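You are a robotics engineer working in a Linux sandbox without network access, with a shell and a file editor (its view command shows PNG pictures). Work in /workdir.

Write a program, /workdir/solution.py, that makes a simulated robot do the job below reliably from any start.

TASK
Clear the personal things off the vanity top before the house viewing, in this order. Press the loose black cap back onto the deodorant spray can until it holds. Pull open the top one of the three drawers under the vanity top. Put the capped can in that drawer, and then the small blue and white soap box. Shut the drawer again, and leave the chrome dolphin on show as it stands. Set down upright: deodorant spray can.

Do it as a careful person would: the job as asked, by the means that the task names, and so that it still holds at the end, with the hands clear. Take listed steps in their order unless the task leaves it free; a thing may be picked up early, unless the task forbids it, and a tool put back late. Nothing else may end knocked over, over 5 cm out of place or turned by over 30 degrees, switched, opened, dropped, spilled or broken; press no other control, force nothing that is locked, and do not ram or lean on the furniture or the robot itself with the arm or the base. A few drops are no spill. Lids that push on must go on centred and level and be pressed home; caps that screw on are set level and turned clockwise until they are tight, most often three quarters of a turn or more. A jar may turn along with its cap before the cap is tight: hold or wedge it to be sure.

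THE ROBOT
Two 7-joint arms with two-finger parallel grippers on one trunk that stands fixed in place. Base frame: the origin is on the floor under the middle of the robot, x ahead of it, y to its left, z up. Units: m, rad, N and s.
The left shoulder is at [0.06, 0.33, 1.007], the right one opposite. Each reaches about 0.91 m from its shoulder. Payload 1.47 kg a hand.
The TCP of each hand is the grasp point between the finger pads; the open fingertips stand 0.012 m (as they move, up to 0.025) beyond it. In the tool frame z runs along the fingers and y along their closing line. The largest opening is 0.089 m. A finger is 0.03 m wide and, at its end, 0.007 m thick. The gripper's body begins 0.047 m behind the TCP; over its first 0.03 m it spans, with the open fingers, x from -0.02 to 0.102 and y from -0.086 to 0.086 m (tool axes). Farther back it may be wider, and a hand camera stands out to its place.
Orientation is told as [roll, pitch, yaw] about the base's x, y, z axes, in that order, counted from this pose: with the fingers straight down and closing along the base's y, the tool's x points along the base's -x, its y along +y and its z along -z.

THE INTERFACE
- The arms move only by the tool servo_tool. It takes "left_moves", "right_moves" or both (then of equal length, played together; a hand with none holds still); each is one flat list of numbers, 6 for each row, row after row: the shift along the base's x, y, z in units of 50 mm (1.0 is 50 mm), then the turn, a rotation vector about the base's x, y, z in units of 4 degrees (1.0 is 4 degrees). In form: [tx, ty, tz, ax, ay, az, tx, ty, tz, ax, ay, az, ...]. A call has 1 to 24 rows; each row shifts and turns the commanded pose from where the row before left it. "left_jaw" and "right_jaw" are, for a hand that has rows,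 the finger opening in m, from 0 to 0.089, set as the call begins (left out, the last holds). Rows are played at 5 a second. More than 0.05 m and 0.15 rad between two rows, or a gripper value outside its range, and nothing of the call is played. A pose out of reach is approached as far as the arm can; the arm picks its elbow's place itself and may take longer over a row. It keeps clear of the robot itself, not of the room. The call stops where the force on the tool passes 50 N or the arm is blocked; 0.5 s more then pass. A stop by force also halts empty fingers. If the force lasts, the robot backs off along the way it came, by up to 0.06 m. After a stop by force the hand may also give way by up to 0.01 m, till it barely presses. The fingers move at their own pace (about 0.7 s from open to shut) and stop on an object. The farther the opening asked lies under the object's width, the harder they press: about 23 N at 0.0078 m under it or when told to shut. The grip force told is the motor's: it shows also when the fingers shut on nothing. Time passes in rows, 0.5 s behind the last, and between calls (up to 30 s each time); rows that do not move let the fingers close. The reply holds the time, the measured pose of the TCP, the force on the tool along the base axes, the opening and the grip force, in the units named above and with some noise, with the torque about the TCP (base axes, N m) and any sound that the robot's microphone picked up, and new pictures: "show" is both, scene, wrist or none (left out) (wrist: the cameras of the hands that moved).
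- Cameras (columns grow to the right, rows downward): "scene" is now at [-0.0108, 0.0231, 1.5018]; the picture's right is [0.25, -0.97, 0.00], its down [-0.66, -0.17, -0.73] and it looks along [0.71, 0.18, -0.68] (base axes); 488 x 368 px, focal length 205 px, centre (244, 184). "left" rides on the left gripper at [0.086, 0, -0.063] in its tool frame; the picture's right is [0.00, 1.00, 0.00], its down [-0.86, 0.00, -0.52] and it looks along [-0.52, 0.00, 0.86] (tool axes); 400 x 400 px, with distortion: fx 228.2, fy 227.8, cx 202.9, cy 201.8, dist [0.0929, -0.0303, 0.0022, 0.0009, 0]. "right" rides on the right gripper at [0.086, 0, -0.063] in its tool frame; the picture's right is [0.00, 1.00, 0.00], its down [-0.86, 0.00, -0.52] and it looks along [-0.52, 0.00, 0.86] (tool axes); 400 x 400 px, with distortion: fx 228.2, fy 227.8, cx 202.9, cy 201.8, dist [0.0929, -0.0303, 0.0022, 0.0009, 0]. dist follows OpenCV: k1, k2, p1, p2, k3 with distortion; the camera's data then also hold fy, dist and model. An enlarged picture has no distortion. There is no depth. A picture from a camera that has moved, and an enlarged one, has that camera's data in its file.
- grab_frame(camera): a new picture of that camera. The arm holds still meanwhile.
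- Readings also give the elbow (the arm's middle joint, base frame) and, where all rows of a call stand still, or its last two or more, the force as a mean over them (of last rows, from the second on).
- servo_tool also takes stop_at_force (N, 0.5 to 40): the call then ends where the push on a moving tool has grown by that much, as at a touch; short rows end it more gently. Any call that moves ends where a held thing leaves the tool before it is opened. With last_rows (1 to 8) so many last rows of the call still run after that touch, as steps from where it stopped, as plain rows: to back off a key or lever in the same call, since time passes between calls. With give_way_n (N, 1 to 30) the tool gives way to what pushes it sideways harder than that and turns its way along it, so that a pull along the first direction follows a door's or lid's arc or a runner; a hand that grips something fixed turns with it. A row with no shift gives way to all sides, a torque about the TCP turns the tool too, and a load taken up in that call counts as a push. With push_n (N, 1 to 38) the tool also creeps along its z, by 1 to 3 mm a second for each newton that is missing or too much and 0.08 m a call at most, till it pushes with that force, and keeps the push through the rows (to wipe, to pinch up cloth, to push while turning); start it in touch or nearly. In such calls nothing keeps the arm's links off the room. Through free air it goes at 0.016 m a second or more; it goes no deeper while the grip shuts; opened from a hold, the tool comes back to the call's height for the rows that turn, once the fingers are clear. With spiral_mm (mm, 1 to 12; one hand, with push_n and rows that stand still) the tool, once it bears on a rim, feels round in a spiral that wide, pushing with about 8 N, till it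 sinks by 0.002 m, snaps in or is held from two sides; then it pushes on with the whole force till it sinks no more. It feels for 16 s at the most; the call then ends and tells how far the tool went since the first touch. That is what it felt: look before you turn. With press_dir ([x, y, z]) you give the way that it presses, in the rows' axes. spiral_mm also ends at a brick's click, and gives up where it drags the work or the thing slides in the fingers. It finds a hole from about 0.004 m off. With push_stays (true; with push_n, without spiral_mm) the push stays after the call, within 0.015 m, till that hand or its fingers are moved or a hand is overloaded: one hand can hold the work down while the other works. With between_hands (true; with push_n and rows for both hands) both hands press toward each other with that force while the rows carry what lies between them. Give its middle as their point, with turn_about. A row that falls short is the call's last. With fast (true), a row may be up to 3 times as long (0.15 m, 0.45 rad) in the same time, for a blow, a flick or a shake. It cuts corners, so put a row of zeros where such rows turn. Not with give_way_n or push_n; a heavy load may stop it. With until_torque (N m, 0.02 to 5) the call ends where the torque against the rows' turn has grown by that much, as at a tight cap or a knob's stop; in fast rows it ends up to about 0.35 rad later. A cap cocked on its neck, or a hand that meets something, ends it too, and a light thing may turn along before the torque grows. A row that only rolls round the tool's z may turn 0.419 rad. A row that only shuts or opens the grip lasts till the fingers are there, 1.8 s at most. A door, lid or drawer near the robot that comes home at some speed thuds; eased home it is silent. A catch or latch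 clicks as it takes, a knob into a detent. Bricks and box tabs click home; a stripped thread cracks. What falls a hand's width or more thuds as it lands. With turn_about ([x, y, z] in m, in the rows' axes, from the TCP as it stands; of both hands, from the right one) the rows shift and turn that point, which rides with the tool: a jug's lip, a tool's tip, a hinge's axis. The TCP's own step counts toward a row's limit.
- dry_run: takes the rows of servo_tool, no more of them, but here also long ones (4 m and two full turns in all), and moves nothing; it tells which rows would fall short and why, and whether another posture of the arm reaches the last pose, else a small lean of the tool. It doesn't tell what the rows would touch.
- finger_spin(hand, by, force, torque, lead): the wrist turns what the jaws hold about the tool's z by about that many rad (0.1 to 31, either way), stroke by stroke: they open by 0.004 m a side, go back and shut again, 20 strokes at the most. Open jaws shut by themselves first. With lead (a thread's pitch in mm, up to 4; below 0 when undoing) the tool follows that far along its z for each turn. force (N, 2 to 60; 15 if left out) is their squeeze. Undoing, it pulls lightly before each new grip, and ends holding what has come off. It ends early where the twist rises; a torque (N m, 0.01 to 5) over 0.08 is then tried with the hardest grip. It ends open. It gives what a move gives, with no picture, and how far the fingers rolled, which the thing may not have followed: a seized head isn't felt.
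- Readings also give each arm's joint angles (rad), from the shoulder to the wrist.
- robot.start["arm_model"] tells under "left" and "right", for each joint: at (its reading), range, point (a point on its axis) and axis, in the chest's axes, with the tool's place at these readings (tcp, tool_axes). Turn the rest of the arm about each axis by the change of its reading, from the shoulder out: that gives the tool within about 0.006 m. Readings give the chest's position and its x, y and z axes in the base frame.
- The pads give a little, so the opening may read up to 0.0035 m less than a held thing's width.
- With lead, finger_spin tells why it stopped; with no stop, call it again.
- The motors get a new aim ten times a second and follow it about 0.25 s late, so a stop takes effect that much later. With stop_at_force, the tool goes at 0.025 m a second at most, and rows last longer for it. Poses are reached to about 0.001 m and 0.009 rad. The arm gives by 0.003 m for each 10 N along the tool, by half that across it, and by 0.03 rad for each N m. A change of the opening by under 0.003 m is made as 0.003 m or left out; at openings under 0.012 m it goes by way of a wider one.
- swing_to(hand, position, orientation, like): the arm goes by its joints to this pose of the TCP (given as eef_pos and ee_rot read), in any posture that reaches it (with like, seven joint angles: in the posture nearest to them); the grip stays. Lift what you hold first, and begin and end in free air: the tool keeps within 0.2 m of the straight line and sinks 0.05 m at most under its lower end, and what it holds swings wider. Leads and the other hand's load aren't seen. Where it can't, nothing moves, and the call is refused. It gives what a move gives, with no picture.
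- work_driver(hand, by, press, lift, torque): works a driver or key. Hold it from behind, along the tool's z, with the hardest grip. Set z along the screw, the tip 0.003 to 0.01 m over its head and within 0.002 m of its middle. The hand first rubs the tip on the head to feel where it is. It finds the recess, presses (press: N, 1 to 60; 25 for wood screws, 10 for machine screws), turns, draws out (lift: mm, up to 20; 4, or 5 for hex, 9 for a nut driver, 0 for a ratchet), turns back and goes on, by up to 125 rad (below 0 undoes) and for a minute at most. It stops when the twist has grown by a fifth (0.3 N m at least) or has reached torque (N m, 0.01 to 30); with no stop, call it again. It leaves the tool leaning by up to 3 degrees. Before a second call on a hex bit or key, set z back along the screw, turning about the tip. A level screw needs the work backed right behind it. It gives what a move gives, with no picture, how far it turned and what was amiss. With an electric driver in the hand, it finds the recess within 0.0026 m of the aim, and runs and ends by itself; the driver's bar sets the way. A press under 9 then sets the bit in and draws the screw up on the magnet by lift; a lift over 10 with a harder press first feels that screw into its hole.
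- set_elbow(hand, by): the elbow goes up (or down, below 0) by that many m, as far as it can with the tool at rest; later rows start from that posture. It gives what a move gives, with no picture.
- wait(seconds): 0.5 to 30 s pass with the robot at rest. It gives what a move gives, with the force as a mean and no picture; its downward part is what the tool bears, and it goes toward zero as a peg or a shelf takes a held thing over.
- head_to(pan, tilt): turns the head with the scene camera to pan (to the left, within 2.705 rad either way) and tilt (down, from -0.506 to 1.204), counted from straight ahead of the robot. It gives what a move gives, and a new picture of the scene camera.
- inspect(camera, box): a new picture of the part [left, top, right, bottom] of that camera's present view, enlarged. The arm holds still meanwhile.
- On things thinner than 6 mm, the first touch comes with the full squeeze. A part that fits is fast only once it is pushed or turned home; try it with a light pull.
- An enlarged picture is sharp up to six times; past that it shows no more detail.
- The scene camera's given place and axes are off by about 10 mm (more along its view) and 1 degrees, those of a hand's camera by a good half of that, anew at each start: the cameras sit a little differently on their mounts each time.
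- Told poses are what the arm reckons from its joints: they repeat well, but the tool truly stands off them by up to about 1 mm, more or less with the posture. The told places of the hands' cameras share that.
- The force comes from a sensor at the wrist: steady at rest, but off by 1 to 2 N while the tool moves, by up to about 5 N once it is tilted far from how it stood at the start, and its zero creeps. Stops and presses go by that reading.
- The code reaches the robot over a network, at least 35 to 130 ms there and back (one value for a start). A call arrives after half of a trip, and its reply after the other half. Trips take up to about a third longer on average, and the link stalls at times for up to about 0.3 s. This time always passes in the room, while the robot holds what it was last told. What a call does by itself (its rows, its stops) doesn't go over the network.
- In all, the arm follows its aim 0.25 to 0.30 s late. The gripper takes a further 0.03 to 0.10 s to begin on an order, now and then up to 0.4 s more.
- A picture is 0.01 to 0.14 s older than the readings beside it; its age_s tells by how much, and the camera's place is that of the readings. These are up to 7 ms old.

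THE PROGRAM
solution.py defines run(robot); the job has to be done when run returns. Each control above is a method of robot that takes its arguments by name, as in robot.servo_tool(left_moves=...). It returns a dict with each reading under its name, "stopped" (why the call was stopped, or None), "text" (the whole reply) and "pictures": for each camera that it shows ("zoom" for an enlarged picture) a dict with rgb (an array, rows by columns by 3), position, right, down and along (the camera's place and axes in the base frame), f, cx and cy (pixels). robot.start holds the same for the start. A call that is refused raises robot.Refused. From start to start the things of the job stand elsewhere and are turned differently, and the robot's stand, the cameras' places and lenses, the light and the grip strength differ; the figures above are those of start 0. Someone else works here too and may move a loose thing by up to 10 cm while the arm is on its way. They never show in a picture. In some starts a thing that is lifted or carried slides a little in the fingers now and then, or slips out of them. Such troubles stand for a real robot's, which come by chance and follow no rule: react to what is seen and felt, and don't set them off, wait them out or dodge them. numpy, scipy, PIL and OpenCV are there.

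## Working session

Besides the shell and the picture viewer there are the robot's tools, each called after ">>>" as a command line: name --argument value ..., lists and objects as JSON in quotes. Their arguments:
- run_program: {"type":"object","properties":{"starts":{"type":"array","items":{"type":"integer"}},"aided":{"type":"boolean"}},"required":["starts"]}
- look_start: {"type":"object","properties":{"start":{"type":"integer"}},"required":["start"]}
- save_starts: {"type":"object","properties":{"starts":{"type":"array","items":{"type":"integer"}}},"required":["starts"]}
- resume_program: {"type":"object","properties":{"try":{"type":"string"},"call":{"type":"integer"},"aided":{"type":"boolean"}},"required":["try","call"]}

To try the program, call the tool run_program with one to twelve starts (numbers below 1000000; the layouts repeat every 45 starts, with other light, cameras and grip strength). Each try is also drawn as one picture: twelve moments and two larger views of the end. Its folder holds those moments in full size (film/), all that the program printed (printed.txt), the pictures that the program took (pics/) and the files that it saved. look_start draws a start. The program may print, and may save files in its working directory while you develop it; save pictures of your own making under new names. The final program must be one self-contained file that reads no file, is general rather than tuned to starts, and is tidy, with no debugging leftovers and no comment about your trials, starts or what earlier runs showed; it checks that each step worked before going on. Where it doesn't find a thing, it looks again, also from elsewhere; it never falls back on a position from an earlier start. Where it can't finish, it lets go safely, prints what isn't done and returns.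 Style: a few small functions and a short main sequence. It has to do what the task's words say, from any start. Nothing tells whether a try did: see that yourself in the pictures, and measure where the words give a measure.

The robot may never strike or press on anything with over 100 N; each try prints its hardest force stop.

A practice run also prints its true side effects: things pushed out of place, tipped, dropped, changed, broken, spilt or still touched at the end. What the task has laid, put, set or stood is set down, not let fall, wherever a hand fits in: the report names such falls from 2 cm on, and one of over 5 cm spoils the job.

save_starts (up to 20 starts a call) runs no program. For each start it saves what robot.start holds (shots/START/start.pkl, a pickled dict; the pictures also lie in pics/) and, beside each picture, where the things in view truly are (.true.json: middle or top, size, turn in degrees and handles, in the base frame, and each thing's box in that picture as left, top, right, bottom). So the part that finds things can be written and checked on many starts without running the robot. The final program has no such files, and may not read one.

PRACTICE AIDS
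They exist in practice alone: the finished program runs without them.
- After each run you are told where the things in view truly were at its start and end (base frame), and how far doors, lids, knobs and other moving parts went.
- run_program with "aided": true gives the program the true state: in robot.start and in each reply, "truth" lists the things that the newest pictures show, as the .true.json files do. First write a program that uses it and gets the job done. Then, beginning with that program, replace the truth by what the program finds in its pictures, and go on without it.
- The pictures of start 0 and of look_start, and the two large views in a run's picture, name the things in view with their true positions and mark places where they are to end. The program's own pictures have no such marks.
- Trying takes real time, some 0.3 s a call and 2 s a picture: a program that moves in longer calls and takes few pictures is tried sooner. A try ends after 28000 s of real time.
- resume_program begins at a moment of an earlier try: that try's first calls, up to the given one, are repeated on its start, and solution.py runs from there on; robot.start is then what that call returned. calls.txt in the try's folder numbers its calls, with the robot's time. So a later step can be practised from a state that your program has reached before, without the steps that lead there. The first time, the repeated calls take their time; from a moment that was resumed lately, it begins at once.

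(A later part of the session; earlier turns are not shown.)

```bash
cd /workdir; cat src/f_eyes.py src/f_find.py
```

```text
# ---------------------------------------------------------------- looking

SURE = {"cap": 0.55, "can": 0.56, "capped can": 0.56, "soap box": 0.38, "dolphin": 0.2}  # least score of a match


def best_match(maps, names, places, strictness, walls=()):
    """The name and pose of whichever thing shows best at one of the places; the pose is None if none does."""
    found = [(*clues.best(name, places, stance), name)
             for clues in maps for name in names for stance in stances(name)]
    score, pose, name = max(found, key=lambda match: match[0])
    if walls and name == "capped can" and score < 0.75 * strictness ** 2:
        leaning = maps[0].best_of(name, leaning_poses(name, places, walls), True)
        score, pose = leaning if leaning[0] > score + 0.05 else (score, pose)
    return name, pose if score > strictness * SURE[name] else None


class Eyes:
    """Takes pictures and enters what they show into the room."""

    def __init__(self, body, room):
        self.body, self.room = body, room
        self.lenses = {hand: View(body.state["pictures"][hand]) for hand in HANDS}
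        self.tools = {hand: body.pose(hand) for hand in HANDS}
        self.mounts = {hand: [] for hand in HANDS}
        self.marked = np.zeros(FLOOR_MAP, bool)

    def mount(self, hand):
        steps, weights = zip(*self.mounts[hand])
        return np.average(steps, 0, weights)

    def look(self, hand, points=None):
        """A hand camera's whole view, or the part of it that holds the points, enlarged."""
        lens, tool = self.lenses[hand], self.body.pose(hand)
        box = np.r_[0, 0, lens.size]
        if points is not None:
            pixels = lens.project(apply(self.tools[hand] @ np.linalg.inv(tool), points))
            half = np.clip(np.ptp(pixels, axis=0).max() / 2, 34, lens.size.min() / 2)
            centre = np.clip((pixels.min(0) + pixels.max(0)) / 2, half, lens.size - half)
            box = np.r_[centre - half, centre + half]
        picture = self.body.call("inspect", camera=hand, box=box.round().astype(int).tolist())["pictures"]["zoom"]
        if points is None and (self.body.width(hand) > OPEN - 0.001 or not self.mounts[hand]):
            self.mounts[hand].append(measure_mount(View(picture), tool))
        view, spheres = View(picture, moved(self.mount(hand))), hand_spheres(self.body.width(hand))
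        view.hide(apply(tool, spheres[:, :3]), spheres[:, 3])
        return view

    def spot_vanity(self):
        """Find the vanity roughly with the head's camera."""
        places = grid(np.arange(0.2, 1.0, 0.005), np.arange(-0.8, 0.8, 0.005), [0])
        for pan, tilt in ((-0.22, 0.8), (0.3, 0.85), (-0.7, 0.85), (0.0, 1.0)):
            view = View(self.body.call("head_to", pan=pan, tilt=tilt)["pictures"]["scene"])
            self.room.vanity = find_vanity(view, places, np.arange(-1.3, 1.3, 0.03))
            if self.room.vanity is not None:
                return
        raise Failed("the drawers were not found")

    def measure_vanity(self, hand):
        room, view = self.room, self.look(hand)
        headings = room.ahead() + np.arange(-0.15, 0.15, 0.015)
        pose = find_vanity(view, around(room.vanity[:3, 3], 0.08, 0.003), headings)
        if pose is None:
            raise Failed("the drawers were not made out from close by")
        room.vanity, trim = square_up(view, pose)
        self.mounts[hand].append((self.mount(hand) + trim, np.array([0, 0, 0, 1e5, 1e5, 0])))

    def measure_drawer(self, hand):
        """Read off its knob how far out the nearly shut drawer is."""
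        view, knob, outs = self.look(hand), self.room.vanity @ shift(z=KNOB_Z[0]), np.arange(-0.02, 0.1, 0.001)
        gold = golden(view, 0.03 * view.scale(knob[:3, 3]))
        self.room.slide_to(outs[sample(gold, view.project(apply(knob, np.outer(outs, (-1, 0, 0))))).argmax()])

    def examine(self, hand, name, pose, names):
        """Look closely where a thing seems to be; note which of the names it is and how it rests."""
        view = self.look(hand, middle(name, pose) + grid(*[(-1, 1)] * 3) * (max(SIZES[name]) / 2 + 0.015))
        for other in set(self.room.things) - set(names) - {"dolphin"} if name == "dolphin" else ():
            view.hide_thing(other, self.room.things[other])
        walls = self.room.walls() * (name == "capped can" and in_drawer(pose))
        places = around(foot(name, pose), *(0.048, 0.004) if walls else (0.018, 0.003))
        name, pose = best_match([Clues(view, pose[:3, 3])], names, places, 1, walls)
        if pose is not None:
            pose = refine(view, name, pose, bool(walls) and lying(pose))
            self.room.note(name, which_way_up(view, pose) if name == "cap" else pose)

    def search(self, hand, maps, places, kinds, walls=()):
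        """Pick out one kind of thing after another, leaving aside what the earlier ones cover."""
        for names in kinds:
            name, pose = best_match(maps, names, places, 0.75, walls)
            if pose is not None:
                self.examine(hand, name, pose, names)
            for name in set(names) & set(self.room.things):
                for clues in maps:
                    clues.view.hide_thing(name, self.room.things[name])

    def survey_top(self, hand):
        """Find on the top, in two enlarged halves, whatever is not known to be in the drawer."""
        vanity, things = self.room.vanity, self.room.things
        maps = []
        for ys in (-0.58, -0.08), (-0.18, 0.29):
            corners = apply(vanity, grid((0, 0.42), ys, (TOP_Z, TOP_Z + 0.04)))
            maps.append(Clues(self.look(hand, corners), corners.mean(0)))
        places = apply(vanity, grid(np.arange(0.012, 0.425, 0.004), np.arange(-0.58, 0.28, 0.004), [TOP_Z]))
        stowed = {name for name, pose in things.items() if in_drawer(pose)}
        kinds = [names for names in (("can", "capped can"), ("soap box",)) if stowed.isdisjoint(names)]
        self.search(hand, maps, places, kinds)
        self.search(hand, maps, places, [("dolphin",)] if "capped can" in things else [("cap",), ("dolphin",)])

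    def survey_drawer(self, hand, names):
        """Find the named things in the drawer, and whatever else lies on its floor."""
        room, drawer, view = self.room, self.room.drawer(), self.look(hand)
        places = apply(drawer, grid(np.arange(0.07, 0.37, 0.005), np.arange(-0.16, 0.161, 0.005), [FLOOR_Z]))
        self.search(hand, [Clues(view, places.mean(0))], places, [(name,) for name in names], room.walls())
        room.brushes = []
        seen, marked = find_clutter(view, drawer, room.solids())
        self.marked = np.where(seen, marked, self.marked)
        room.brushes = clutter_solids(self.marked)

    def track(self, hand, name, load=None):
        """The pose of a thing that the hand is close to; where it can be seen, it must be about where it was."""
        view, old = self.look(hand), self.room.things[name]
        if load:
            view.hide_thing(load.name, self.body.pose(hand) @ np.linalg.inv(load.hold))
        parts = apply(old, shape(name, 1.0).points) + (0, 0, 0.004)
        view.hide(parts[view.screened(parts, self.room.walls(), 0.0)], [0.01] * len(parts))
        clues = Clues(view, middle(name, old))
        if clues.in_sight(name, old) < 0.6:
            return old
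        angles = np.zeros(1) if name in ROUND and not lying(old) else np.arange(-0.45, 0.5, 0.09)
        turns = spins(angles) @ resting(name, old)
        score, pose = clues.best(name, around(foot(name, old), 0.012, 0.003), turns[np.abs(angles) < 0.1])
        rival, _ = clues.best(name, around(foot(name, old), 0.045, 0.003), turns)
        if score < max(0.75 * SURE[name] * clues.in_sight(name, old), rival - 0.2):
            raise Failed(f"the {name} is no longer where it was")
        self.room.note(name, refine(view, name, pose))
        return self.room.things[name]


# ---------------------------------------------------------------- finding the vanity

GAPS = joined([segment((0.021, y, 0.2), (0.021, y, 0.76), 28) for y in (0.215, -0.215)] +
              [segment((0.021, -0.2, z), (0.021, 0.2, z), 20) for z in (0.571, 0.375)])


def nudged(vanity, step):
    return vanity @ shift(*step[:2]) @ turn(z=step[2])


def golden(view, size):
    """How much yellower than their surroundings spots of this many pixels are."""
    red, green, blue = np.moveaxis(view.rgb + 10, 2, 0)
    yellow = blur(np.log((red + green) / 2 / blue), size / 5)
    return cv2.morphologyEx(yellow, cv2.MORPH_TOPHAT, np.ones((int(2 * size) | 1,) * 2))


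def find_vanity(view, places, headings):
    """The vanity's pose, from three brass knobs over one of the places and the gaps round the drawers."""
    size = 0.03 * view.scale(places.mean(0) + (0, 0, KNOB_Z[1]))
    gold = blur(cv2.dilate(golden(view, size), np.ones((int(size / 2) | 1,) * 2)), 1)
    pixels = view.project(places[:, None] + np.outer(KNOB_Z, (0, 0, 1)))
    knobs = np.cbrt((sample(gold, pixels) * view.shows(pixels)).prod(1))
    near = np.arange(-0.012, 0.013, 0.004)
    poses = spread_over(places[knobs.argmax()] + grid(near, near, [0]), spins(headings))
    pixels, normals, _ = view.outline(GAPS, poses)
    guess = poses[np.sqrt(np.clip(view.groove(pixels, normals), 0, 20) * view.shows(pixels)).sum(1).argmax()]
    step, misses, lengths = fit(view, GAPS, lambda step: nudged(guess, step), np.array([0.02, 0.02, 0.05]),
                                (4, 2), view.groove, 2.0)
    return nudged(guess, step) if knobs.max() > 0.12 and (misses < 1.5) @ lengths > 0.45 * lengths.sum() else None


def square_up(view, vanity):
    """The vanity's pose and the turn of the hand's camera that together fit the gaps best."""
    def pose_of(step):
        return view.seen_after(np.r_[0, 0, 0, step[3:]], nudged(vanity, step))

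    step, _, _ = fit(view, GAPS, pose_of, np.r_[0.02, 0.02, 0.05, [0.012] * 3], (3, 2, 1.5), view.groove, 2.0)
    return nudged(vanity, step), np.r_[0, 0, 0, step[3:]]


# ---------------------------------------------------------------- finding things

FLOOR_CELLS = grid(np.linspace(0.072, 0.368, 75), np.linspace(-0.156, 0.156, 79), [FLOOR_Z + 0.007])
FLOOR_MAP = 75, 79
DOLPHIN_BODY = [(0.015, 0, 0.01), (-0.02, 0, 0.012), (-0.055, 0, 0.03), (-0.04, 0, 0.06),
                (0.0, 0, 0.115), (0.03, 0, 0.115), (0.055, 0, 0.117)]


def ring(radius, z, end):
    """A rim: it shows where its side faces the camera, or its end does (upper 1, lower -1, none 0)."""
    out, along = TURNS[:, :3, 0], TURNS[:, :3, 1]
    faces = np.stack([out, np.tile((0, 0, end), (len(out), 1)) if end else out], 1)
    return Edges(radius * out + (0, 0, z), radius * along * np.pi / 12, faces)


def box_edges(half):
    parts = []
    for a, b, along in (np.roll(np.eye(3), k, 0) for k in range(3)):
        for i, j in grid((-1, 1), (-1, 1)):
            middle, run = (i * a + j * b) * half + (0, 0, SOAP[2] / 2), along * (half - 0.005)
            parts.append(segment(middle - run, middle + run, int(along @ half / 0.005), (i * a, j * b)))
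    return parts


def shape(name, distance_from_axis):
    """A thing's edges in its own frame; a round one as they show from the side of its x axis."""
    if name == "soap box":
        stripe = segment((-0.04, -0.003, SOAP[2]), (0.04, -0.003, SOAP[2]), 10, [(0, 0, 1)] * 2)
        return joined(box_edges(SOAP / 2 - (0.0015, 0.001, 0.001)) + [stripe])
    if name == "dolphin":
        base = ring(1, 0.003, 1)
        return Edges(base.points * (0.048, 0.031, 1) - (0.006, 0, 0), base.along * (0.048, 0.031, 1), base.faces)
    top = 0.112 if name == "can" else SIZES[name][2] - 0.0025
    x, y = 0.023 * turn(z=np.arccos(RADIUS / max(distance_from_axis, RADIUS)))[:2, 0]
    parts = [segment((x, side, 0.002), (x, side, top), int(top / 0.007)) for side in (y, -y)]
    if name == "can":
        parts += [ring(0.0233, top, 0), ring(0.013, 0.142, 1), ring(0.0085, 0.148, 1)]
    else:
        seams = () if name == "cap" else (0.1225, 0.118, 0.005)
        parts += [ring(0.0217, top, 1)] * 2 + [ring(0.0233, z, 0) for z in seams]
    return joined(parts + [ring(0.0233, 0.001, -1)])


def face_camera(view, name, poses):
    """The poses, those of a round thing spun toward the camera, and the thing's edges."""
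    eyes = np.einsum("ni,nij->nj", view.pose[:3, 3] - poses[:, :3, 3], poses[:, :3, :3])
    edges = shape(name, np.median(np.hypot(eyes[:, 0], eyes[:, 1])))
    return poses @ spins(heading(eyes.T)) if name in ROUND else poses, edges


def stances(name):
    """The ways in which a thing can rest on the level: upright first, then tipped."""
    turns = spins(np.arange(40) * np.pi / 20)
    if name == "dolphin":
        return [TURNS]
    if name in ROUND:
        return [np.eye(4)[None], turns @ resting(name, turn(y=np.pi / 2))]
    tips = turn(x=np.pi), turn(x=np.pi / 2), turn(y=np.pi / 2)
    return [turns] + [turns[:20] @ resting(name, tip) for tip in tips]


def leaning_poses(name, places, walls):
    """The poses over these places in which a round thing, either end up, leans on one of the walls."""
    found = []
    for tilt in np.radians(np.r_[20:75:6, 106:161:6]):
        poses = spread_over(places, FINE_TURNS @ resting(name, turn(y=tilt)))
        poses = poses[np.abs(clearance(name, poses, walls) - 0.002) < 0.008]
        onward = shifted(poses, 0.005 * np.sign(np.cos(tilt)) * unit(poses[:, :3, 2] * (1, 1, 0)))
        found.append(poses[clearance(name, poses, walls) - clearance(name, onward, walls) > 0.001])
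    return np.concatenate(found)


class Clues:
    """Coarse maps of a picture: which way its edges run, and where it is dark or blue against the ground."""

    def __init__(self, view, point):
        self.view = view = view.shrunk(point, 600)
        colour = np.percentile(view.rgb[view.clear >= view.clear.max()], 60, 0)
        tone = np.log((view.rgb + 10) / (colour + 10))
        dy, dx = np.gradient(tone, axis=(0, 1))
        xx, yy, xy = (blur((a * b).mean(2), 0.8) for a, b in ((dx, dx), (dy, dy), (dx, dy)))
        self.cos, self.sin = (part / (xx + yy + 0.03 ** 2) for part in (xx - yy, 2 * xy))
        self.busy = blur((xx + yy) / (xx + yy + 0.04 ** 2), 4)
        self.shade = view.gray / colour.mean()
        self.dark = blur(np.clip((0.7 - self.shade) / 0.2, 0, 1), 2)
        self.blue = blur(np.clip((tone[..., 2] - tone[..., 0] - 0.2) / 0.4, 0, 1), 2)

    def at(self, image, poses, points):
        """The map's values at points of a thing at each pose; middling where they are out of sight."""
        pixels = self.view.project(apply(poses, points))
        return np.where(self.view.shows(pixels), sample(image, pixels), 0.3)

    def colours(self, name, poses):
        """How well the colours fit a thing at each pose, from 0 to 1."""
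        if name == "soap box" and upright(poses[0]):
            band, white = (self.at(self.blue, poses, grid((-0.03, -0.01, 0.032), [y], [SOAP[2]])).mean(1)
                           for y in (-0.016, 0.023))
            return np.clip((band - white) / 0.6, 0, 1)
        if name == "soap box":
            blue = self.at(self.blue, poses, grid((-0.03, 0, 0.03), (-0.02, 0, 0.02), (0.005, 0.03)))
            return 0.7 * np.clip(blue.mean(1) / 0.08, 0, 1)
        if name == "dolphin":
            return np.clip(self.at(self.busy, poses, DOLPHIN_BODY).mean(1) / 0.6, 0, 1) ** 2
        top = SIZES[name][2]
        black = self.at(self.dark, poses, [(0, 0, top - 0.008)])[:, 0]
        if name == "cap":
            return black
        printed = np.clip(self.at(self.busy, poses, grid([0], [0], (0.03, 0.06, 0.09))).max(1) / 0.3, 0, 1)
        return black if name == "capped can" else printed * (1 - 0.3 * black)

    def outlines(self, name, poses):
        """How well the picture's edges follow the thing's at each pose, from 0 to 1."""
        poses, edges = face_camera(self.view, name, poses)
        pixels, normals, lengths = self.view.outline(edges, poses)
        x, y = np.moveaxis(normals, -1, 0)
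        follow = sample(self.cos, pixels) * (x * x - y * y) + sample(self.sin, pixels) * 2 * x * y
        shown = lengths * self.view.shows(pixels)
        return (follow * shown).sum(1) / np.maximum(shown.sum(1), 0.7 * lengths.sum(1))

    def in_sight(self, name, pose):
        """The best score that a thing could get at the pose, for all that the picture shows of it."""
        poses, edges = face_camera(self.view, name, pose[None])
        pixels, _, lengths = self.view.outline(edges, poses[0])
        marks = apply(pose, [(0, 0, SIZES[name][2] / 2), (0, 0, SIZES[name][2] - 0.008)])
        share = self.view.shows(pixels) @ lengths / lengths.sum()
        return min(share / 0.7, 1) * self.view.shows(self.view.project(marks)).all()

    def fittest(self, name, poses):
        colours = self.colours(name, poses)
        keep = np.argsort(-colours)[:40000]
        parts = np.array_split(poses[keep], len(keep) // 2000 + 1)
        scores = colours[keep] * np.concatenate([self.outlines(name, part) for part in parts])
        return scores.max(), poses[keep[scores.argmax()]]

    def best_of(self, name, poses, turnable):
        """The score and the pose of the best match for a thing at or right beside one of the poses."""
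        if not len(poses):
            return 0.0, np.eye(4)
        _, pose = self.fittest(name, poses)
        turns = spins(np.arange(-0.08, 0.09, 0.02) if turnable else [0]) @ resting(name, pose)
        return self.fittest(name, spread_over(around(foot(name, pose), 0.003, 0.001), turns))

    def best(self, name, places, stance):
        """The same for a thing in one stance at one of the places."""
        places = places[self.view.frames(self.view.project(places + middle(name, stance[0])))]
        if len(places):
            rough = self.colours(name, spread_over(places, stance[::3])).reshape(len(places), -1).max(1)
            places = places[(rough > 0.4 * rough.max()) & (rough > 0.1)]
        return self.best_of(name, spread_over(places, stance), len(stance) > 1)


def refine(view, name, pose, propped=False):
    """A resting thing's pose, fitted to the picture's edges; its slope too if it may be propped up."""
    spun, edges = face_camera(view, name, pose[None])
    view, across = view.shrunk(pose[:3, 3], 1500), unit(np.cross((0, 0, 1), pose[:3, 2]))
    reach, turnable = 0.005 * view.scale(pose[:3, 3]), name not in ROUND or lying(pose)
    spread = np.array([0.005, 0.005, 0.002 * propped, 0.1 * turnable, 0.1 * propped]) + 1e-5

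    def pose_of(step):
        place = foot(name, pose) + (step[0], step[1], max(step[2], -0.002))
        return shift(*place) @ resting(name, turn(z=step[3]) @ turn(*step[4] * across) @ spun[0])

    step, _, _ = fit(view, edges, pose_of, spread, reach / np.array([1, 2, 4]) + 1, view.step, 6.0)
    return pose_of(step) @ np.linalg.inv(spun[0]) @ pose


def which_way_up(view, pose):
    """The cap's pose, turned end for end if the end that shows says so: the hollow one is much darker."""
    closed = (view.pose[:3, 3] - middle("cap", pose)) @ pose[:3, 2] > 0
    end = ring(0.015, CAP_H * closed, 0).points
    hollow = np.median(sample(view.gray, view.project(apply(pose, end)))) < 0.17 * np.percentile(view.gray, 60)
    return pose @ shift(z=CAP_H) @ turn(y=np.pi) if hollow == closed else pose


def find_clutter(view, drawer, solids):
    """The cells of the drawer's floor that are in plain sight, and those of them that something lies on."""
    cells = apply(drawer, FLOOR_CELLS)
    pixels = view.project(cells)
    seen = view.shows(pixels) & ~view.screened(cells, solids, 0.006)
    floor = sample(np.log(blur(view.gray, 1) + 10), pixels).reshape(FLOOR_MAP)
    marked = np.abs(floor - cv2.medianBlur(floor, 5)) + np.hypot(*np.gradient(floor)) > 0.08
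    closed = cv2.morphologyEx(marked.astype(np.uint8), cv2.MORPH_CLOSE, np.ones((3, 3)))
    return seen.reshape(FLOOR_MAP), cv2.erode(closed, np.ones((3, 3))) > 0


def clutter_solids(marked):
    """Low boxes, in the drawer's frame, that cover the marked cells of its floor; narrow ones are lower."""
    count, labels = cv2.connectedComponents(marked.astype(np.uint8))
    boxes = []
    for cells in (FLOOR_CELLS[labels.ravel() == k] for k in range(1, count) if (labels == k).sum() > 25):
        frame = turn(z=heading(np.linalg.eigh(np.cov(cells.T))[1][:, -1]))
        cells = np.array(sorted((cells @ frame[:3, :3]).tolist()))
        for part in np.array_split(cells, int(1 + np.ptp(cells[:, 0]) / 0.045)):
            (x0, y0, _), (x1, y1, _) = part.min(0) - 0.003, part.max(0) + 0.003
            boxes.append(solid(frame, ((x0, x1), (y0, y1), (FLOOR_Z, FLOOR_Z + min(0.6 * (y1 - y0), 0.025)))))
    return boxes
```

```bash
cd /workdir; cat src/a_base.py src/c_room.py src/f_see.py; cat dev.py t16.py mm.py
```

```text
"""Cap the deodorant can, then put it and the soap box away in the vanity's top drawer.

Poses are 4 x 4 matrices in the base frame. The vanity's frame has its origin on the floor
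under the top knob, x into the vanity and y to the left along it.
"""
from collections import namedtuple
from contextlib import suppress
from copy import copy
from itertools import product

import cv2
import numpy as np
from scipy.ndimage import map_coordinates, minimum_filter
from scipy.optimize import least_squares
from scipy.spatial.transform import Rotation

HANDS = ("left", "right")
OPEN = 0.089

# Sizes of the furniture and of the things (m).
TOP_Z, FLOOR_Z, KNOB_Z = 0.85, 0.596, (0.68, 0.47, 0.26)
RADIUS, CAP_H, CAN_H, CAP_SEAT = 0.024, 0.043, 0.154, 0.123
SOAP = np.array([0.092, 0.062, 0.034])
DOLPHIN = np.array([0.139, 0.064, 0.136])


class Failed(Exception):
    """A step cannot be done this way. The weight tells how much that speaks against trying again."""
    weight = 1


class Slipped(Failed):
    """A held thing has left the fingers."""
    weight = 0


class Stuck(Failed):
    """A thing was not found from any side, or no way is left to take it where it belongs."""
    weight = 3


# ---------------------------------------------------------------- geometry

def shift(x=0.0, y=0.0, z=0.0):
    pose = np.eye(4)
    pose[:3, 3] = x, y, z
    return pose


def turn(x=0.0, y=0.0, z=0.0):
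    pose = np.eye(4)
    pose[:3, :3] = cv2.Rodrigues(np.array([x, y, z], float))[0]
    return pose


def apply(pose, points):
    """The point(s) in the frame of the pose(s)."""
    origin = pose[:3, 3] if pose.ndim == 2 else pose[:, None, :3, 3]
    return np.asarray(points) @ np.swapaxes(pose[..., :3, :3], -1, -2) + origin


def unit(v):
    return v / np.maximum(np.linalg.norm(v, axis=-1, keepdims=True), 1e-12)


def heading(v):
    return np.arctan2(v[1], v[0])


def gap(a, b):
    return np.linalg.norm(a[:3, 3] - b[:3, 3])


def difference(a, b):
    """Shift and rotation vector that lead from pose(s) a to pose(s) b."""
    rotation = b[..., :3, :3] @ np.swapaxes(a[..., :3, :3], -1, -2)
    return b[..., :3, 3] - a[..., :3, 3], Rotation.from_matrix(rotation).as_rotvec()


def blend(first, last, part):
    """The poses that lie this part of the way from the first ones to the last ones."""
    offset, rotation = difference(first, last)
    poses = first.copy()
    poses[:, :3, :3] = Rotation.from_rotvec(part * rotation).as_matrix() @ first[:, :3, :3]
    poses[:, :3, 3] += part * offset
    return poses


def grid(*axes):
    return np.stack(np.meshgrid(*axes, indexing="ij"), -1).reshape(-1, len(axes))


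def around(point, span, step):
    steps = np.arange(-span, span + 1e-6, step)
    return point + grid(steps, steps, [0])


def spins(angles):
    poses = np.tile(np.eye(4), (len(angles), 1, 1))
    poses[:, :3, :3] = Rotation.from_rotvec(np.outer(angles, (0, 0, 1))).as_matrix()
    return poses


def spread_over(places, poses):
    """Each of the poses, shifted to each of the places."""
    poses = np.tile(poses, (len(places), 1, 1, 1))
    poses[..., :3, 3] += places[:, None]
    return poses.reshape(-1, 4, 4)


DOWN = turn(y=np.pi)
FINE_TURNS = spins(np.arange(48) * np.pi / 24)
TURNS = FINE_TURNS[::2]


def aim(point, azimuth, tilt, roll=0.0):
    """Tool pose whose fingers lean from straight down toward azimuth; camera ahead at roll 0."""
    return shift(*point) @ turn(z=azimuth) @ turn(y=-tilt) @ turn(z=np.pi + roll) @ DOWN


def shifted(poses, offsets):
    poses = poses.copy()
    poses[..., :3, 3] += offsets
    return poses


def at_height(poses, z):
    """The pose(s), raised to z where they are lower."""
    poses = poses.copy()
    poses[..., 2, 3] = np.maximum(poses[..., 2, 3], z)
    return poses


# ---------------------------------------------------------------- what is in the way

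FURNITURE = [  # x, y and z ranges in the vanity's frame
    ((0.0, 0.6), (-1.2, 1.2), (0.78, TOP_Z)),       # top
    ((0.015, 0.6), (0.19, 1.2), (0.0, 0.78)),       # cabinet left of, right of and under the drawer
    ((0.015, 0.6), (-1.2, -0.19), (0.0, 0.78)),
    ((0.0, 0.6), (-0.19, 0.19), (0.0, 0.56)),
    ((0.425, 0.6), (-1.2, 1.2), (TOP_Z, 2.0)),      # mirror wall
    ((-1.0, 0.0), (-1.2, -0.54), (0.0, 0.87)),      # side wing, its taps and its wall
    ((-0.5, 0.0), (-1.2, -0.85), (TOP_Z, 1.04)),
    ((-1.5, 0.6), (-1.2, -1.0), (TOP_Z, 2.0)),
    ((0.04, 0.45), (0.28, 0.83), (TOP_Z, 0.87)),    # basin and its taps
    ((0.27, 0.45), (0.42, 0.68), (TOP_Z, 1.02)),
    ((0.2, 0.45), (-1.0, -0.75), (TOP_Z, 1.3)),     # vase and its flowers
    ((0.05, 0.45), (-1.0, -0.6), (1.3, 2.0)),
    ((-0.45, 0.6), (0.93, 1.4), (0.0, 1.1)),        # chest at the left end
]
DRAWER = [  # the same for the shut drawer: floor, sides, front wall and front panel
    ((0.03, 0.39), (-0.19, 0.19), (0.565, FLOOR_Z)),
    ((0.03, 0.39), (0.177, 0.195), (0.565, 0.705)),
    ((0.03, 0.39), (-0.195, -0.177), (0.565, 0.705)),
    ((0.028, 0.055), (-0.215, 0.215), (0.565, 0.705)),
    ((0.021, 0.041), (-0.215, 0.215), (0.715, 0.78)),
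]
PLATE = ((-0.2, 0.162), (-0.462, 0.462), (0.68, 0.74))
TRUNK = [PLATE, ((-0.13, -0.05), (-0.04, 0.04), (0.74, 1.5)), ((-0.15, 0.06), (-0.1, 0.1), (1.42, 1.6))]
SIZES = {"cap": (2 * RADIUS, 2 * RADIUS, CAP_H), "can": (2 * RADIUS, 2 * RADIUS, CAN_H),
         "capped can": (2 * RADIUS, 2 * RADIUS, CAP_SEAT + CAP_H), "soap box": SOAP, "dolphin": DOLPHIN}
ROUND = ("cap", "can", "capped can")

Solid = namedtuple("Solid", "pose half rounding")  # a box whose edges along its z are rounded


def solid(frame, ranges, rounding=0.0):
    low, high = np.array(ranges, float).T
    return Solid(frame @ shift(*(low + high) / 2), (high - low) / 2 - (rounding, rounding, 0), rounding)


def thing_solid(name, pose, margin=0.0):
    """A thing's pose has its origin in the middle of its foot."""
    x, y, z = SIZES[name]
    rounding = {"soap box": 0.004, "dolphin": 0.02}.get(name, RADIUS) + margin
    x, y = x / 2 + margin, y / 2 + margin
    return solid(pose, ((-x, x), (-y, y), (-margin, z + margin)), rounding)


def distance(points, body):
    out = np.maximum(np.abs((points - body.pose[:3, 3]) @ body.pose[:3, :3]) - body.half, 0)
    flat = np.maximum(np.hypot(out[..., 0], out[..., 1]) - body.rounding, 0)
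    return np.hypot(flat, out[..., 2])


def upright(pose):
    return pose[2, 2] > 0.97


def lying(pose):
    """Whether a thing lies on its side or leans."""
    return bool(abs(pose[2, 2]) < 0.97)


def rolling(name, pose):
    return name in ROUND and lying(pose)


def middle(name, pose):
    return pose[..., :3, 3] + pose[..., :3, 2] * SIZES[name][2] / 2


def height(name, pose):
    x, y, z = np.abs(pose[2, :3]) * SIZES[name]
    return z + (np.hypot(x, y) if name in ROUND else x + y)


def summit(name, pose):
    return middle(name, pose) + (0, 0, height(name, pose) / 2)


def foot(name, pose):
    return middle(name, pose) - (0, 0, height(name, pose) / 2)


def resting(name, pose):
    """A thing that is turned as in the pose and rests on the level at the origin."""
    return shift(*-foot(name, pose)) @ pose


def in_drawer(pose):
    return bool(pose[2, 3] < TOP_Z - 0.05)


class Room:
    """What is known so far: the vanity's pose, how far the drawer is out, and the loose things."""

    def __init__(self):
        self.vanity, self.out = None, 0.0
        self.things, self.brushes = {}, []

    def drawer(self):
        return self.vanity @ shift(-self.out)

    def knob(self):
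        return self.drawer() @ shift(z=KNOB_Z[0])

    def ahead(self):
        return heading(self.vanity[:3, 0])

    def place(self, name):
        """Where a thing's middle is in the vanity's frame."""
        return apply(np.linalg.inv(self.vanity), middle(name, self.things[name]))

    def note(self, name, pose):
        """Remember where a thing is, and forget the others that it rules out."""
        for other in ("can", "cap") if name == "capped can" else ("capped can",) if name == "can" else ():
            self.things.pop(other, None)
        self.things[name] = pose

    def forget_top(self):
        """Forget the things that are to be cleared off the top, before looking for them anew."""
        self.things = {name: pose for name, pose in self.things.items() if in_drawer(pose) or name == "dolphin"}

    def pulled(self, first, last):
        """How far a move from one pose to another has drawn the drawer out."""
        return (first - last)[:3, 3] @ self.vanity[:3, 0]

    def slide_to(self, out):
        """Move the drawer, and with it the things inside."""
        along = shift(*(self.out - out) * self.vanity[:3, 0])
        self.things = {name: along @ pose if in_drawer(pose) else pose for name, pose in self.things.items()}
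        self.out = out

    def walls(self):
        return [solid(self.drawer(), ranges) for ranges in DRAWER[1:]]

    def loose(self, skip=()):
        return [brush._replace(pose=self.drawer() @ brush.pose) for brush in self.brushes] + [
            thing_solid(name, pose, 0.01 if name == "dolphin" else 0.003)
            for name, pose in self.things.items() if name not in skip]

    def solids(self, skip=()):
        drawer = [] if "drawer" in skip else [solid(self.drawer(), ranges) for ranges in DRAWER]
        return [solid(self.vanity, ranges) for ranges in FURNITURE] + drawer + self.loose(skip)

    def travel(self):
        """How far the drawer can come out before its front nears the robot's own plate."""
        front = apply(self.vanity, [(0.021, y, 0.71) for y in np.linspace(-0.215, 0.215, 44)])
        plate = solid(np.eye(4), PLATE)
        return next((out for out in np.arange(0.275, 0.1, -0.005)
                     if distance(front - out * self.vanity[:3, 0], plate).min() > 0.008), 0.1)


# ---------------------------------------------------------------- pictures

TCP_IN_CAMERA = shift(0, 0.041, 0.099)
Edges = namedtuple("Edges", "points along faces")  # samples, the stretch each stands for, the normals beside it


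def blur(image, sigma):
    return cv2.GaussianBlur(image, (0, 0), sigma)


def sample(image, pixels):
    return map_coordinates(image, [pixels[..., 1] - 0.5, pixels[..., 0] - 0.5], order=1, mode="nearest")


def moved(step):
    """A hand camera's step from its told place: a shift, and a turn about the point between the fingers."""
    return shift(*step[:3]) @ TCP_IN_CAMERA @ turn(*step[3:]) @ np.linalg.inv(TCP_IN_CAMERA)


class View:
    """An undistorted picture with its camera's pose (x right, y down, z ahead)."""

    def __init__(self, picture, mount=np.eye(4)):
        self.pose = shift(*picture["position"])
        self.pose[:3, :3] = np.transpose([picture["right"], picture["down"], picture["along"]])
        self.pose = self.pose @ mount
        self.f, self.centre = picture["f"], np.array([picture["cx"], picture["cy"]])
        self.rgb = blur(picture["rgb"].astype(np.float32), 0.8)
        self.gray, self.size = self.rgb.mean(2), np.array(self.rgb.shape[1::-1])
        self.clear = np.ones_like(self.gray)

    def shrunk(self, point, scale):
        """A copy with at most this many pixels per metre at the point."""
        small, factor = copy(self), min(scale / self.scale(point), 1.0)
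        small.rgb, small.gray, small.clear = (
            cv2.resize(image, None, fx=factor, fy=factor, interpolation=cv2.INTER_AREA)
            for image in (self.rgb, self.gray, self.clear))
        small.f, small.centre, small.size = self.f * factor, self.centre * factor, self.size * factor
        return small

    def seen_after(self, step, pose):
        """Where a pose would seem to be if the camera were moved by this step."""
        return self.pose @ np.linalg.inv(self.pose @ moved(step)) @ pose

    def project(self, points):
        local = (points - self.pose[:3, 3]) @ self.pose[:3, :3]
        return local[..., :2] / np.maximum(local[..., 2:], 1e-3) * self.f + self.centre

    def scale(self, point):
        """Pixels per metre at a point."""
        return self.f / max((point - self.pose[:3, 3]) @ self.pose[:3, 2], 1e-3)

    def frames(self, pixels):
        return ((pixels > 2) & (pixels < self.size - 2)).all(-1)

    def shows(self, pixels):
        return self.frames(pixels) & (sample(self.clear, pixels) > 0.9)

    def screened(self, points, solids, margin):
        """Which of the points have one of the solids within the margin of their line of sight."""
        rays = points + np.linspace(0.03, 0.9, 70)[:, None, None] * (self.pose[:3, 3] - points)
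        return np.any([distance(rays, body).min(0) <= margin for body in solids], 0)

    def hide(self, centres, radii):
        """Leave out of account what these spheres cover."""
        for centre, radius in zip(centres, radii):
            if self.scale(centre) * radius < 0.5 * self.f:
                cv2.circle(self.clear, self.project(centre).astype(int).tolist(),
                           int(self.scale(centre) * radius * 1.1) + 2, 0, -1)

    def hide_thing(self, name, pose):
        x, y, z = SIZES[name]
        rim = TURNS[:, :3, 0] * RADIUS if name in ROUND else grid((-x / 2, x / 2), (-y / 2, y / 2), [0])
        pixels = self.project(apply(pose, np.vstack([rim - (0, 0, 0.002), rim + (0, 0, z)]) * (1.12, 1.12, 1)))
        cv2.fillConvexPoly(self.clear, cv2.convexHull(pixels.clip(-9999, 9999).astype(np.int32)), 0)

    def outline(self, edges, poses):
        """Pixels and normals of the edges at the pose(s), and their lengths where they face the camera."""
        turned = np.swapaxes(poses[..., :3, :3], -1, -2)
        points = edges.points @ turned + poses[..., None, :3, 3]
        pixels = self.project(points)
        along = self.project(points + edges.along @ turned) - pixels
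        sight = (self.pose[:3, 3] - points) @ poses[..., :3, :3]
        facing = ((sight[..., None, :] * edges.faces).sum(-1) >= 0).any(-1)
        return pixels, unit(along[..., ::-1] * (1, -1)), np.linalg.norm(along, axis=-1) * facing

    def step(self, pixels, normals):
        """How much the colour changes across the pixels."""
        planes = np.moveaxis(self.rgb, 2, 0)
        change = [sample(plane, pixels + normals) - sample(plane, pixels - normals) for plane in planes]
        return np.sqrt(np.mean(np.square(change), 0))

    def rise(self, pixels, normals):
        return sample(self.gray, pixels + 0.7 * normals) - sample(self.gray, pixels - 0.7 * normals)

    def groove(self, pixels, normals):
        sides = sample(self.gray, pixels + 2.5 * normals), sample(self.gray, pixels - 2.5 * normals)
        return np.minimum(*sides) - sample(self.gray, pixels)


def segment(first, last, count, faces=((0, 0, 0), (0, 0, 0))):
    first, last = np.array(first, float), np.array(last, float)
    return Edges(first + (last - first) * (np.arange(count)[:, None] + 0.5) / count,
                 np.tile((last - first) / count, (count, 1)), np.tile(np.array(faces, float), (count, 1, 1)))


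def joined(parts):
    return Edges(*map(np.concatenate, zip(*parts)))


def finger_edges():
    """The outline of the fully open fingers in the tool frame."""
    lines = [((0.01479, 0.0497, 0.01099), (0.01479, 0.047, 0.01099), 4),
             ((0.01, 0.0444, 0.01232), (-0.01, 0.0444, 0.01232), 10),
             ((-0.01585, 0.0444, 0.007), (-0.01585, 0.0444, -0.02), 10),
             ((0.01479, 0.05116, -0.005), (0.01479, 0.05116, 0.009), 10)]
    mirror = np.array([1, -1, 1])
    return joined([segment(b, a, count) for a, b, count in lines] +
                  [segment(mirror * a, mirror * b, count) for a, b, count in lines])


def fit(view, edges, pose_of, spread, reaches, response, least=3.0):
    """Small steps, expected within `spread`, that lay the edges at pose_of(steps) on those in the picture.

    Also returns each sample's miss in pixels (infinite without an edge) and its length in view.
    """
    steps = np.zeros(len(spread))
    for reach in reaches:
        pixels, normals, lengths = view.outline(edges, pose_of(steps))
        lengths = lengths * view.shows(pixels)
        offsets = np.linspace(-reach, reach, 41)
        strength = response(pixels[:, None] + offsets[:, None] * normals[:, None], normals[:, None])
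        best = (strength * (1 - 0.5 * (offsets / reach) ** 2)).argmax(1)[:, None]
        peak = np.take_along_axis(strength, best, 1)
        crest = np.maximum(strength - 0.6 * peak, 1e-9) * (np.abs(offsets - offsets[best]) < 2)
        targets = pixels + normals * (crest @ offsets / crest.sum(1))[:, None]
        weights = np.sqrt(lengths / (lengths.mean() + 1e-9)) * np.clip(peak[:, 0] / least - 1, 0, 1)

        def misses(trial):
            return ((view.project(apply(pose_of(trial), edges.points)) - targets) * normals).sum(1)

        def costs(trial):
            scaled = misses(trial) * weights * 6 / reach
            return np.r_[np.sign(scaled) * np.sqrt(np.log1p(scaled ** 2)), trial / spread]

        steps = least_squares(costs, steps, x_scale=spread, max_nfev=20).x
    return steps, np.where(peak[:, 0] > least, np.abs(misses(steps)), np.inf), lengths


def measure_mount(view, tool):
    """How the hand's camera truly sits on its mount, from the open fingers in its picture; and a weight."""
    edges, smooth = finger_edges(), blur(np.log(view.gray + 15), 1.5)
    slips = grid(*[np.arange(-34, 35, 2)] * 2)[:, None]
    guesses = []
    for depth in np.arange(-0.018, 0.0181, 0.003):
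        pixels, normals, _ = view.outline(edges, view.seen_after([0, 0, depth, 0, 0, 0], tool))
        outside, inside = (sample(smooth, pixels + slips + side * normals) for side in (3, -3))
        contrast = (outside - inside).mean(1)
        slip = slips[contrast.argmax(), 0] * (TCP_IN_CAMERA[2, 3] - depth) / view.f
        guesses.append((contrast.max(), *-slip, depth, 0, 0, 0))
    guess = np.array(max(guesses)[1:])
    step, misses, _ = fit(view, edges, lambda step: view.seen_after(guess + step, tool),
                          np.repeat([0.008, 0.007], 3), (6, 3, 2), view.rise)
    return guess + step, np.full(6, max(np.minimum(misses, 2).mean(), 0.08) ** -4)


import pickle,glob,sys,os,time,json
exec(''.join(open(f'/workdir/src/{f}.py').read() for f in('a_base','b_arm','c_room','d_plan','e_body','f_see','f_find','f_eyes','g_job')))
from mont import mont
def logs(run,starts=None):
    for f in sorted(glob.glob(f'/workdir/runs/{run:03d}_start*/log.pkl'),key=lambda f:int(f.split('start')[1].split('/')[0])):
        s=int(f.split('start')[1].split('/')[0])
        if starts is None or s in starts: yield s,pickle.load(open(f,'rb'))
def toolpose(l):
    h=l['cam'];p=shift(*l['state'][h+'_eef_pos']);p[:3,:3]=Rotation.from_euler('xyz',l['state'][h+'_ee_rot']).as_matrix();return p@DOWN
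def mounts(L,n=4):
    M={}
    for l in L:
        h=l['cam']
        if h!='scene' and l['pic']['f']<245 and l['state'][h+'_grip_width']>.088 and len(M.setdefault(h,[]))<n:
            M[h].append(measure_mount(View(l['pic']),toolpose(l)))
    return {h:moved(np.average([m[0] for m in ms],0,[m[1]**-4 for m in ms])) for h,ms in M.items()},M
def views(runs,starts=None):
    for run in runs:
        for s,L in logs(run,starts):
            f=f'/workdir/runs/{run:03d}_start{s}/mounts.pkl'
            if not os.path.exists(f): pickle.dump(mounts(L)[0],open(f,'wb'))
            M=pickle.load(open(f,'rb'))
            for i,l in enumerate(L):
                if l['cam']=='scene' or l['cam'] in M:
                    l.update(id=f'{run}/{s}/{i}',mount=M.get(l['cam'],np.eye(4)),T={t['name']:t for t in (l['truth'] or [])[::-1]});yield l
def mkview(l):
    v=View(l['pic'],l['mount'])
    if l['cam']!='scene':
        sp=hand_spheres(l['state'][l['cam']+'_grip_width']);v.hide(apply(toolpose(l),sp[:,:3]),sp[:,3])
    return v
def views2(runs,starts=None,name=None):
    for run in runs:
        for s,L in logs(run,starts):
            for i,l in enumerate(L):
                if name is None or l['name'].startswith(name):
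                    l.update(id=f'{run}/{s}/{i}',T={t['name']:t for t in (l['truth'] or [])[::-1]});yield l
def draw(v,im,name,P,col=(0,0,255)):
    sp,E=face_camera(v,name,P[None]);px,n,ln=v.outline(E,sp[0])
    for p,a,ok in zip(px,ln,v.shows(px)):
        if a>0 and abs(p).max()<9999: cv2.circle(im,(p-.5).round().astype(int).tolist(),1,col if ok else (255,200,0),-1)
def bgr(l,txt=''):
    im=l['pic']['rgb'][...,::-1].copy();cv2.putText(im,l['id']+' '+l['name']+' '+txt,(5,15),0,.5,(0,0,255));return im
# t16.py RUN START idx,idx : draw the believed pose (red) over the pictures
from dev import *
run,s=int(sys.argv[1]),int(sys.argv[2]);idx=list(map(int,sys.argv[3].split(',')))
L=list(views2([run],[s]));ims=[]
for i in idx:
    l=L[i];v=mkview(l);im=bgr(l)
    for n,P in l['things'].items():
        if n in('capped can','cap'): draw(v,im,n,P)
    for n,sc,P in l.get('scores',[])[:1]: draw(v,im,n,P,(0,255,0)); cv2.putText(im,str(sc),(5,35),0,.5,(0,255,0))
    ims.append(im)
cv2.imwrite('v/a.png',mont(ims,int(sys.argv[4]) if len(sys.argv)>4 else 3))
# mm.py RUN cols starts(comma) idx(comma) [scale]
import sys,pickle,cv2
from mont import mont
ims=[]
for s in sys.argv[3].split(','):
    L=pickle.load(open(f'runs/{int(sys.argv[1]):03d}_start{s}/log.pkl','rb'))
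    for i in (range(len(L)) if sys.argv[4]=='all' else map(int,sys.argv[4].split(','))):
        im=L[i]['pic']['rgb'][...,::-1].copy()
        if len(sys.argv)>5: im=cv2.resize(im,None,fx=float(sys.argv[5]),fy=float(sys.argv[5]),interpolation=cv2.INTER_AREA)
        cv2.putText(im,f"{s}/{i} {L[i]['name']}",(5,15),0,0.5,(0,0,255),1); ims.append(im)
cv2.imwrite('v/a.png',mont(ims,int(sys.argv[2])))
```

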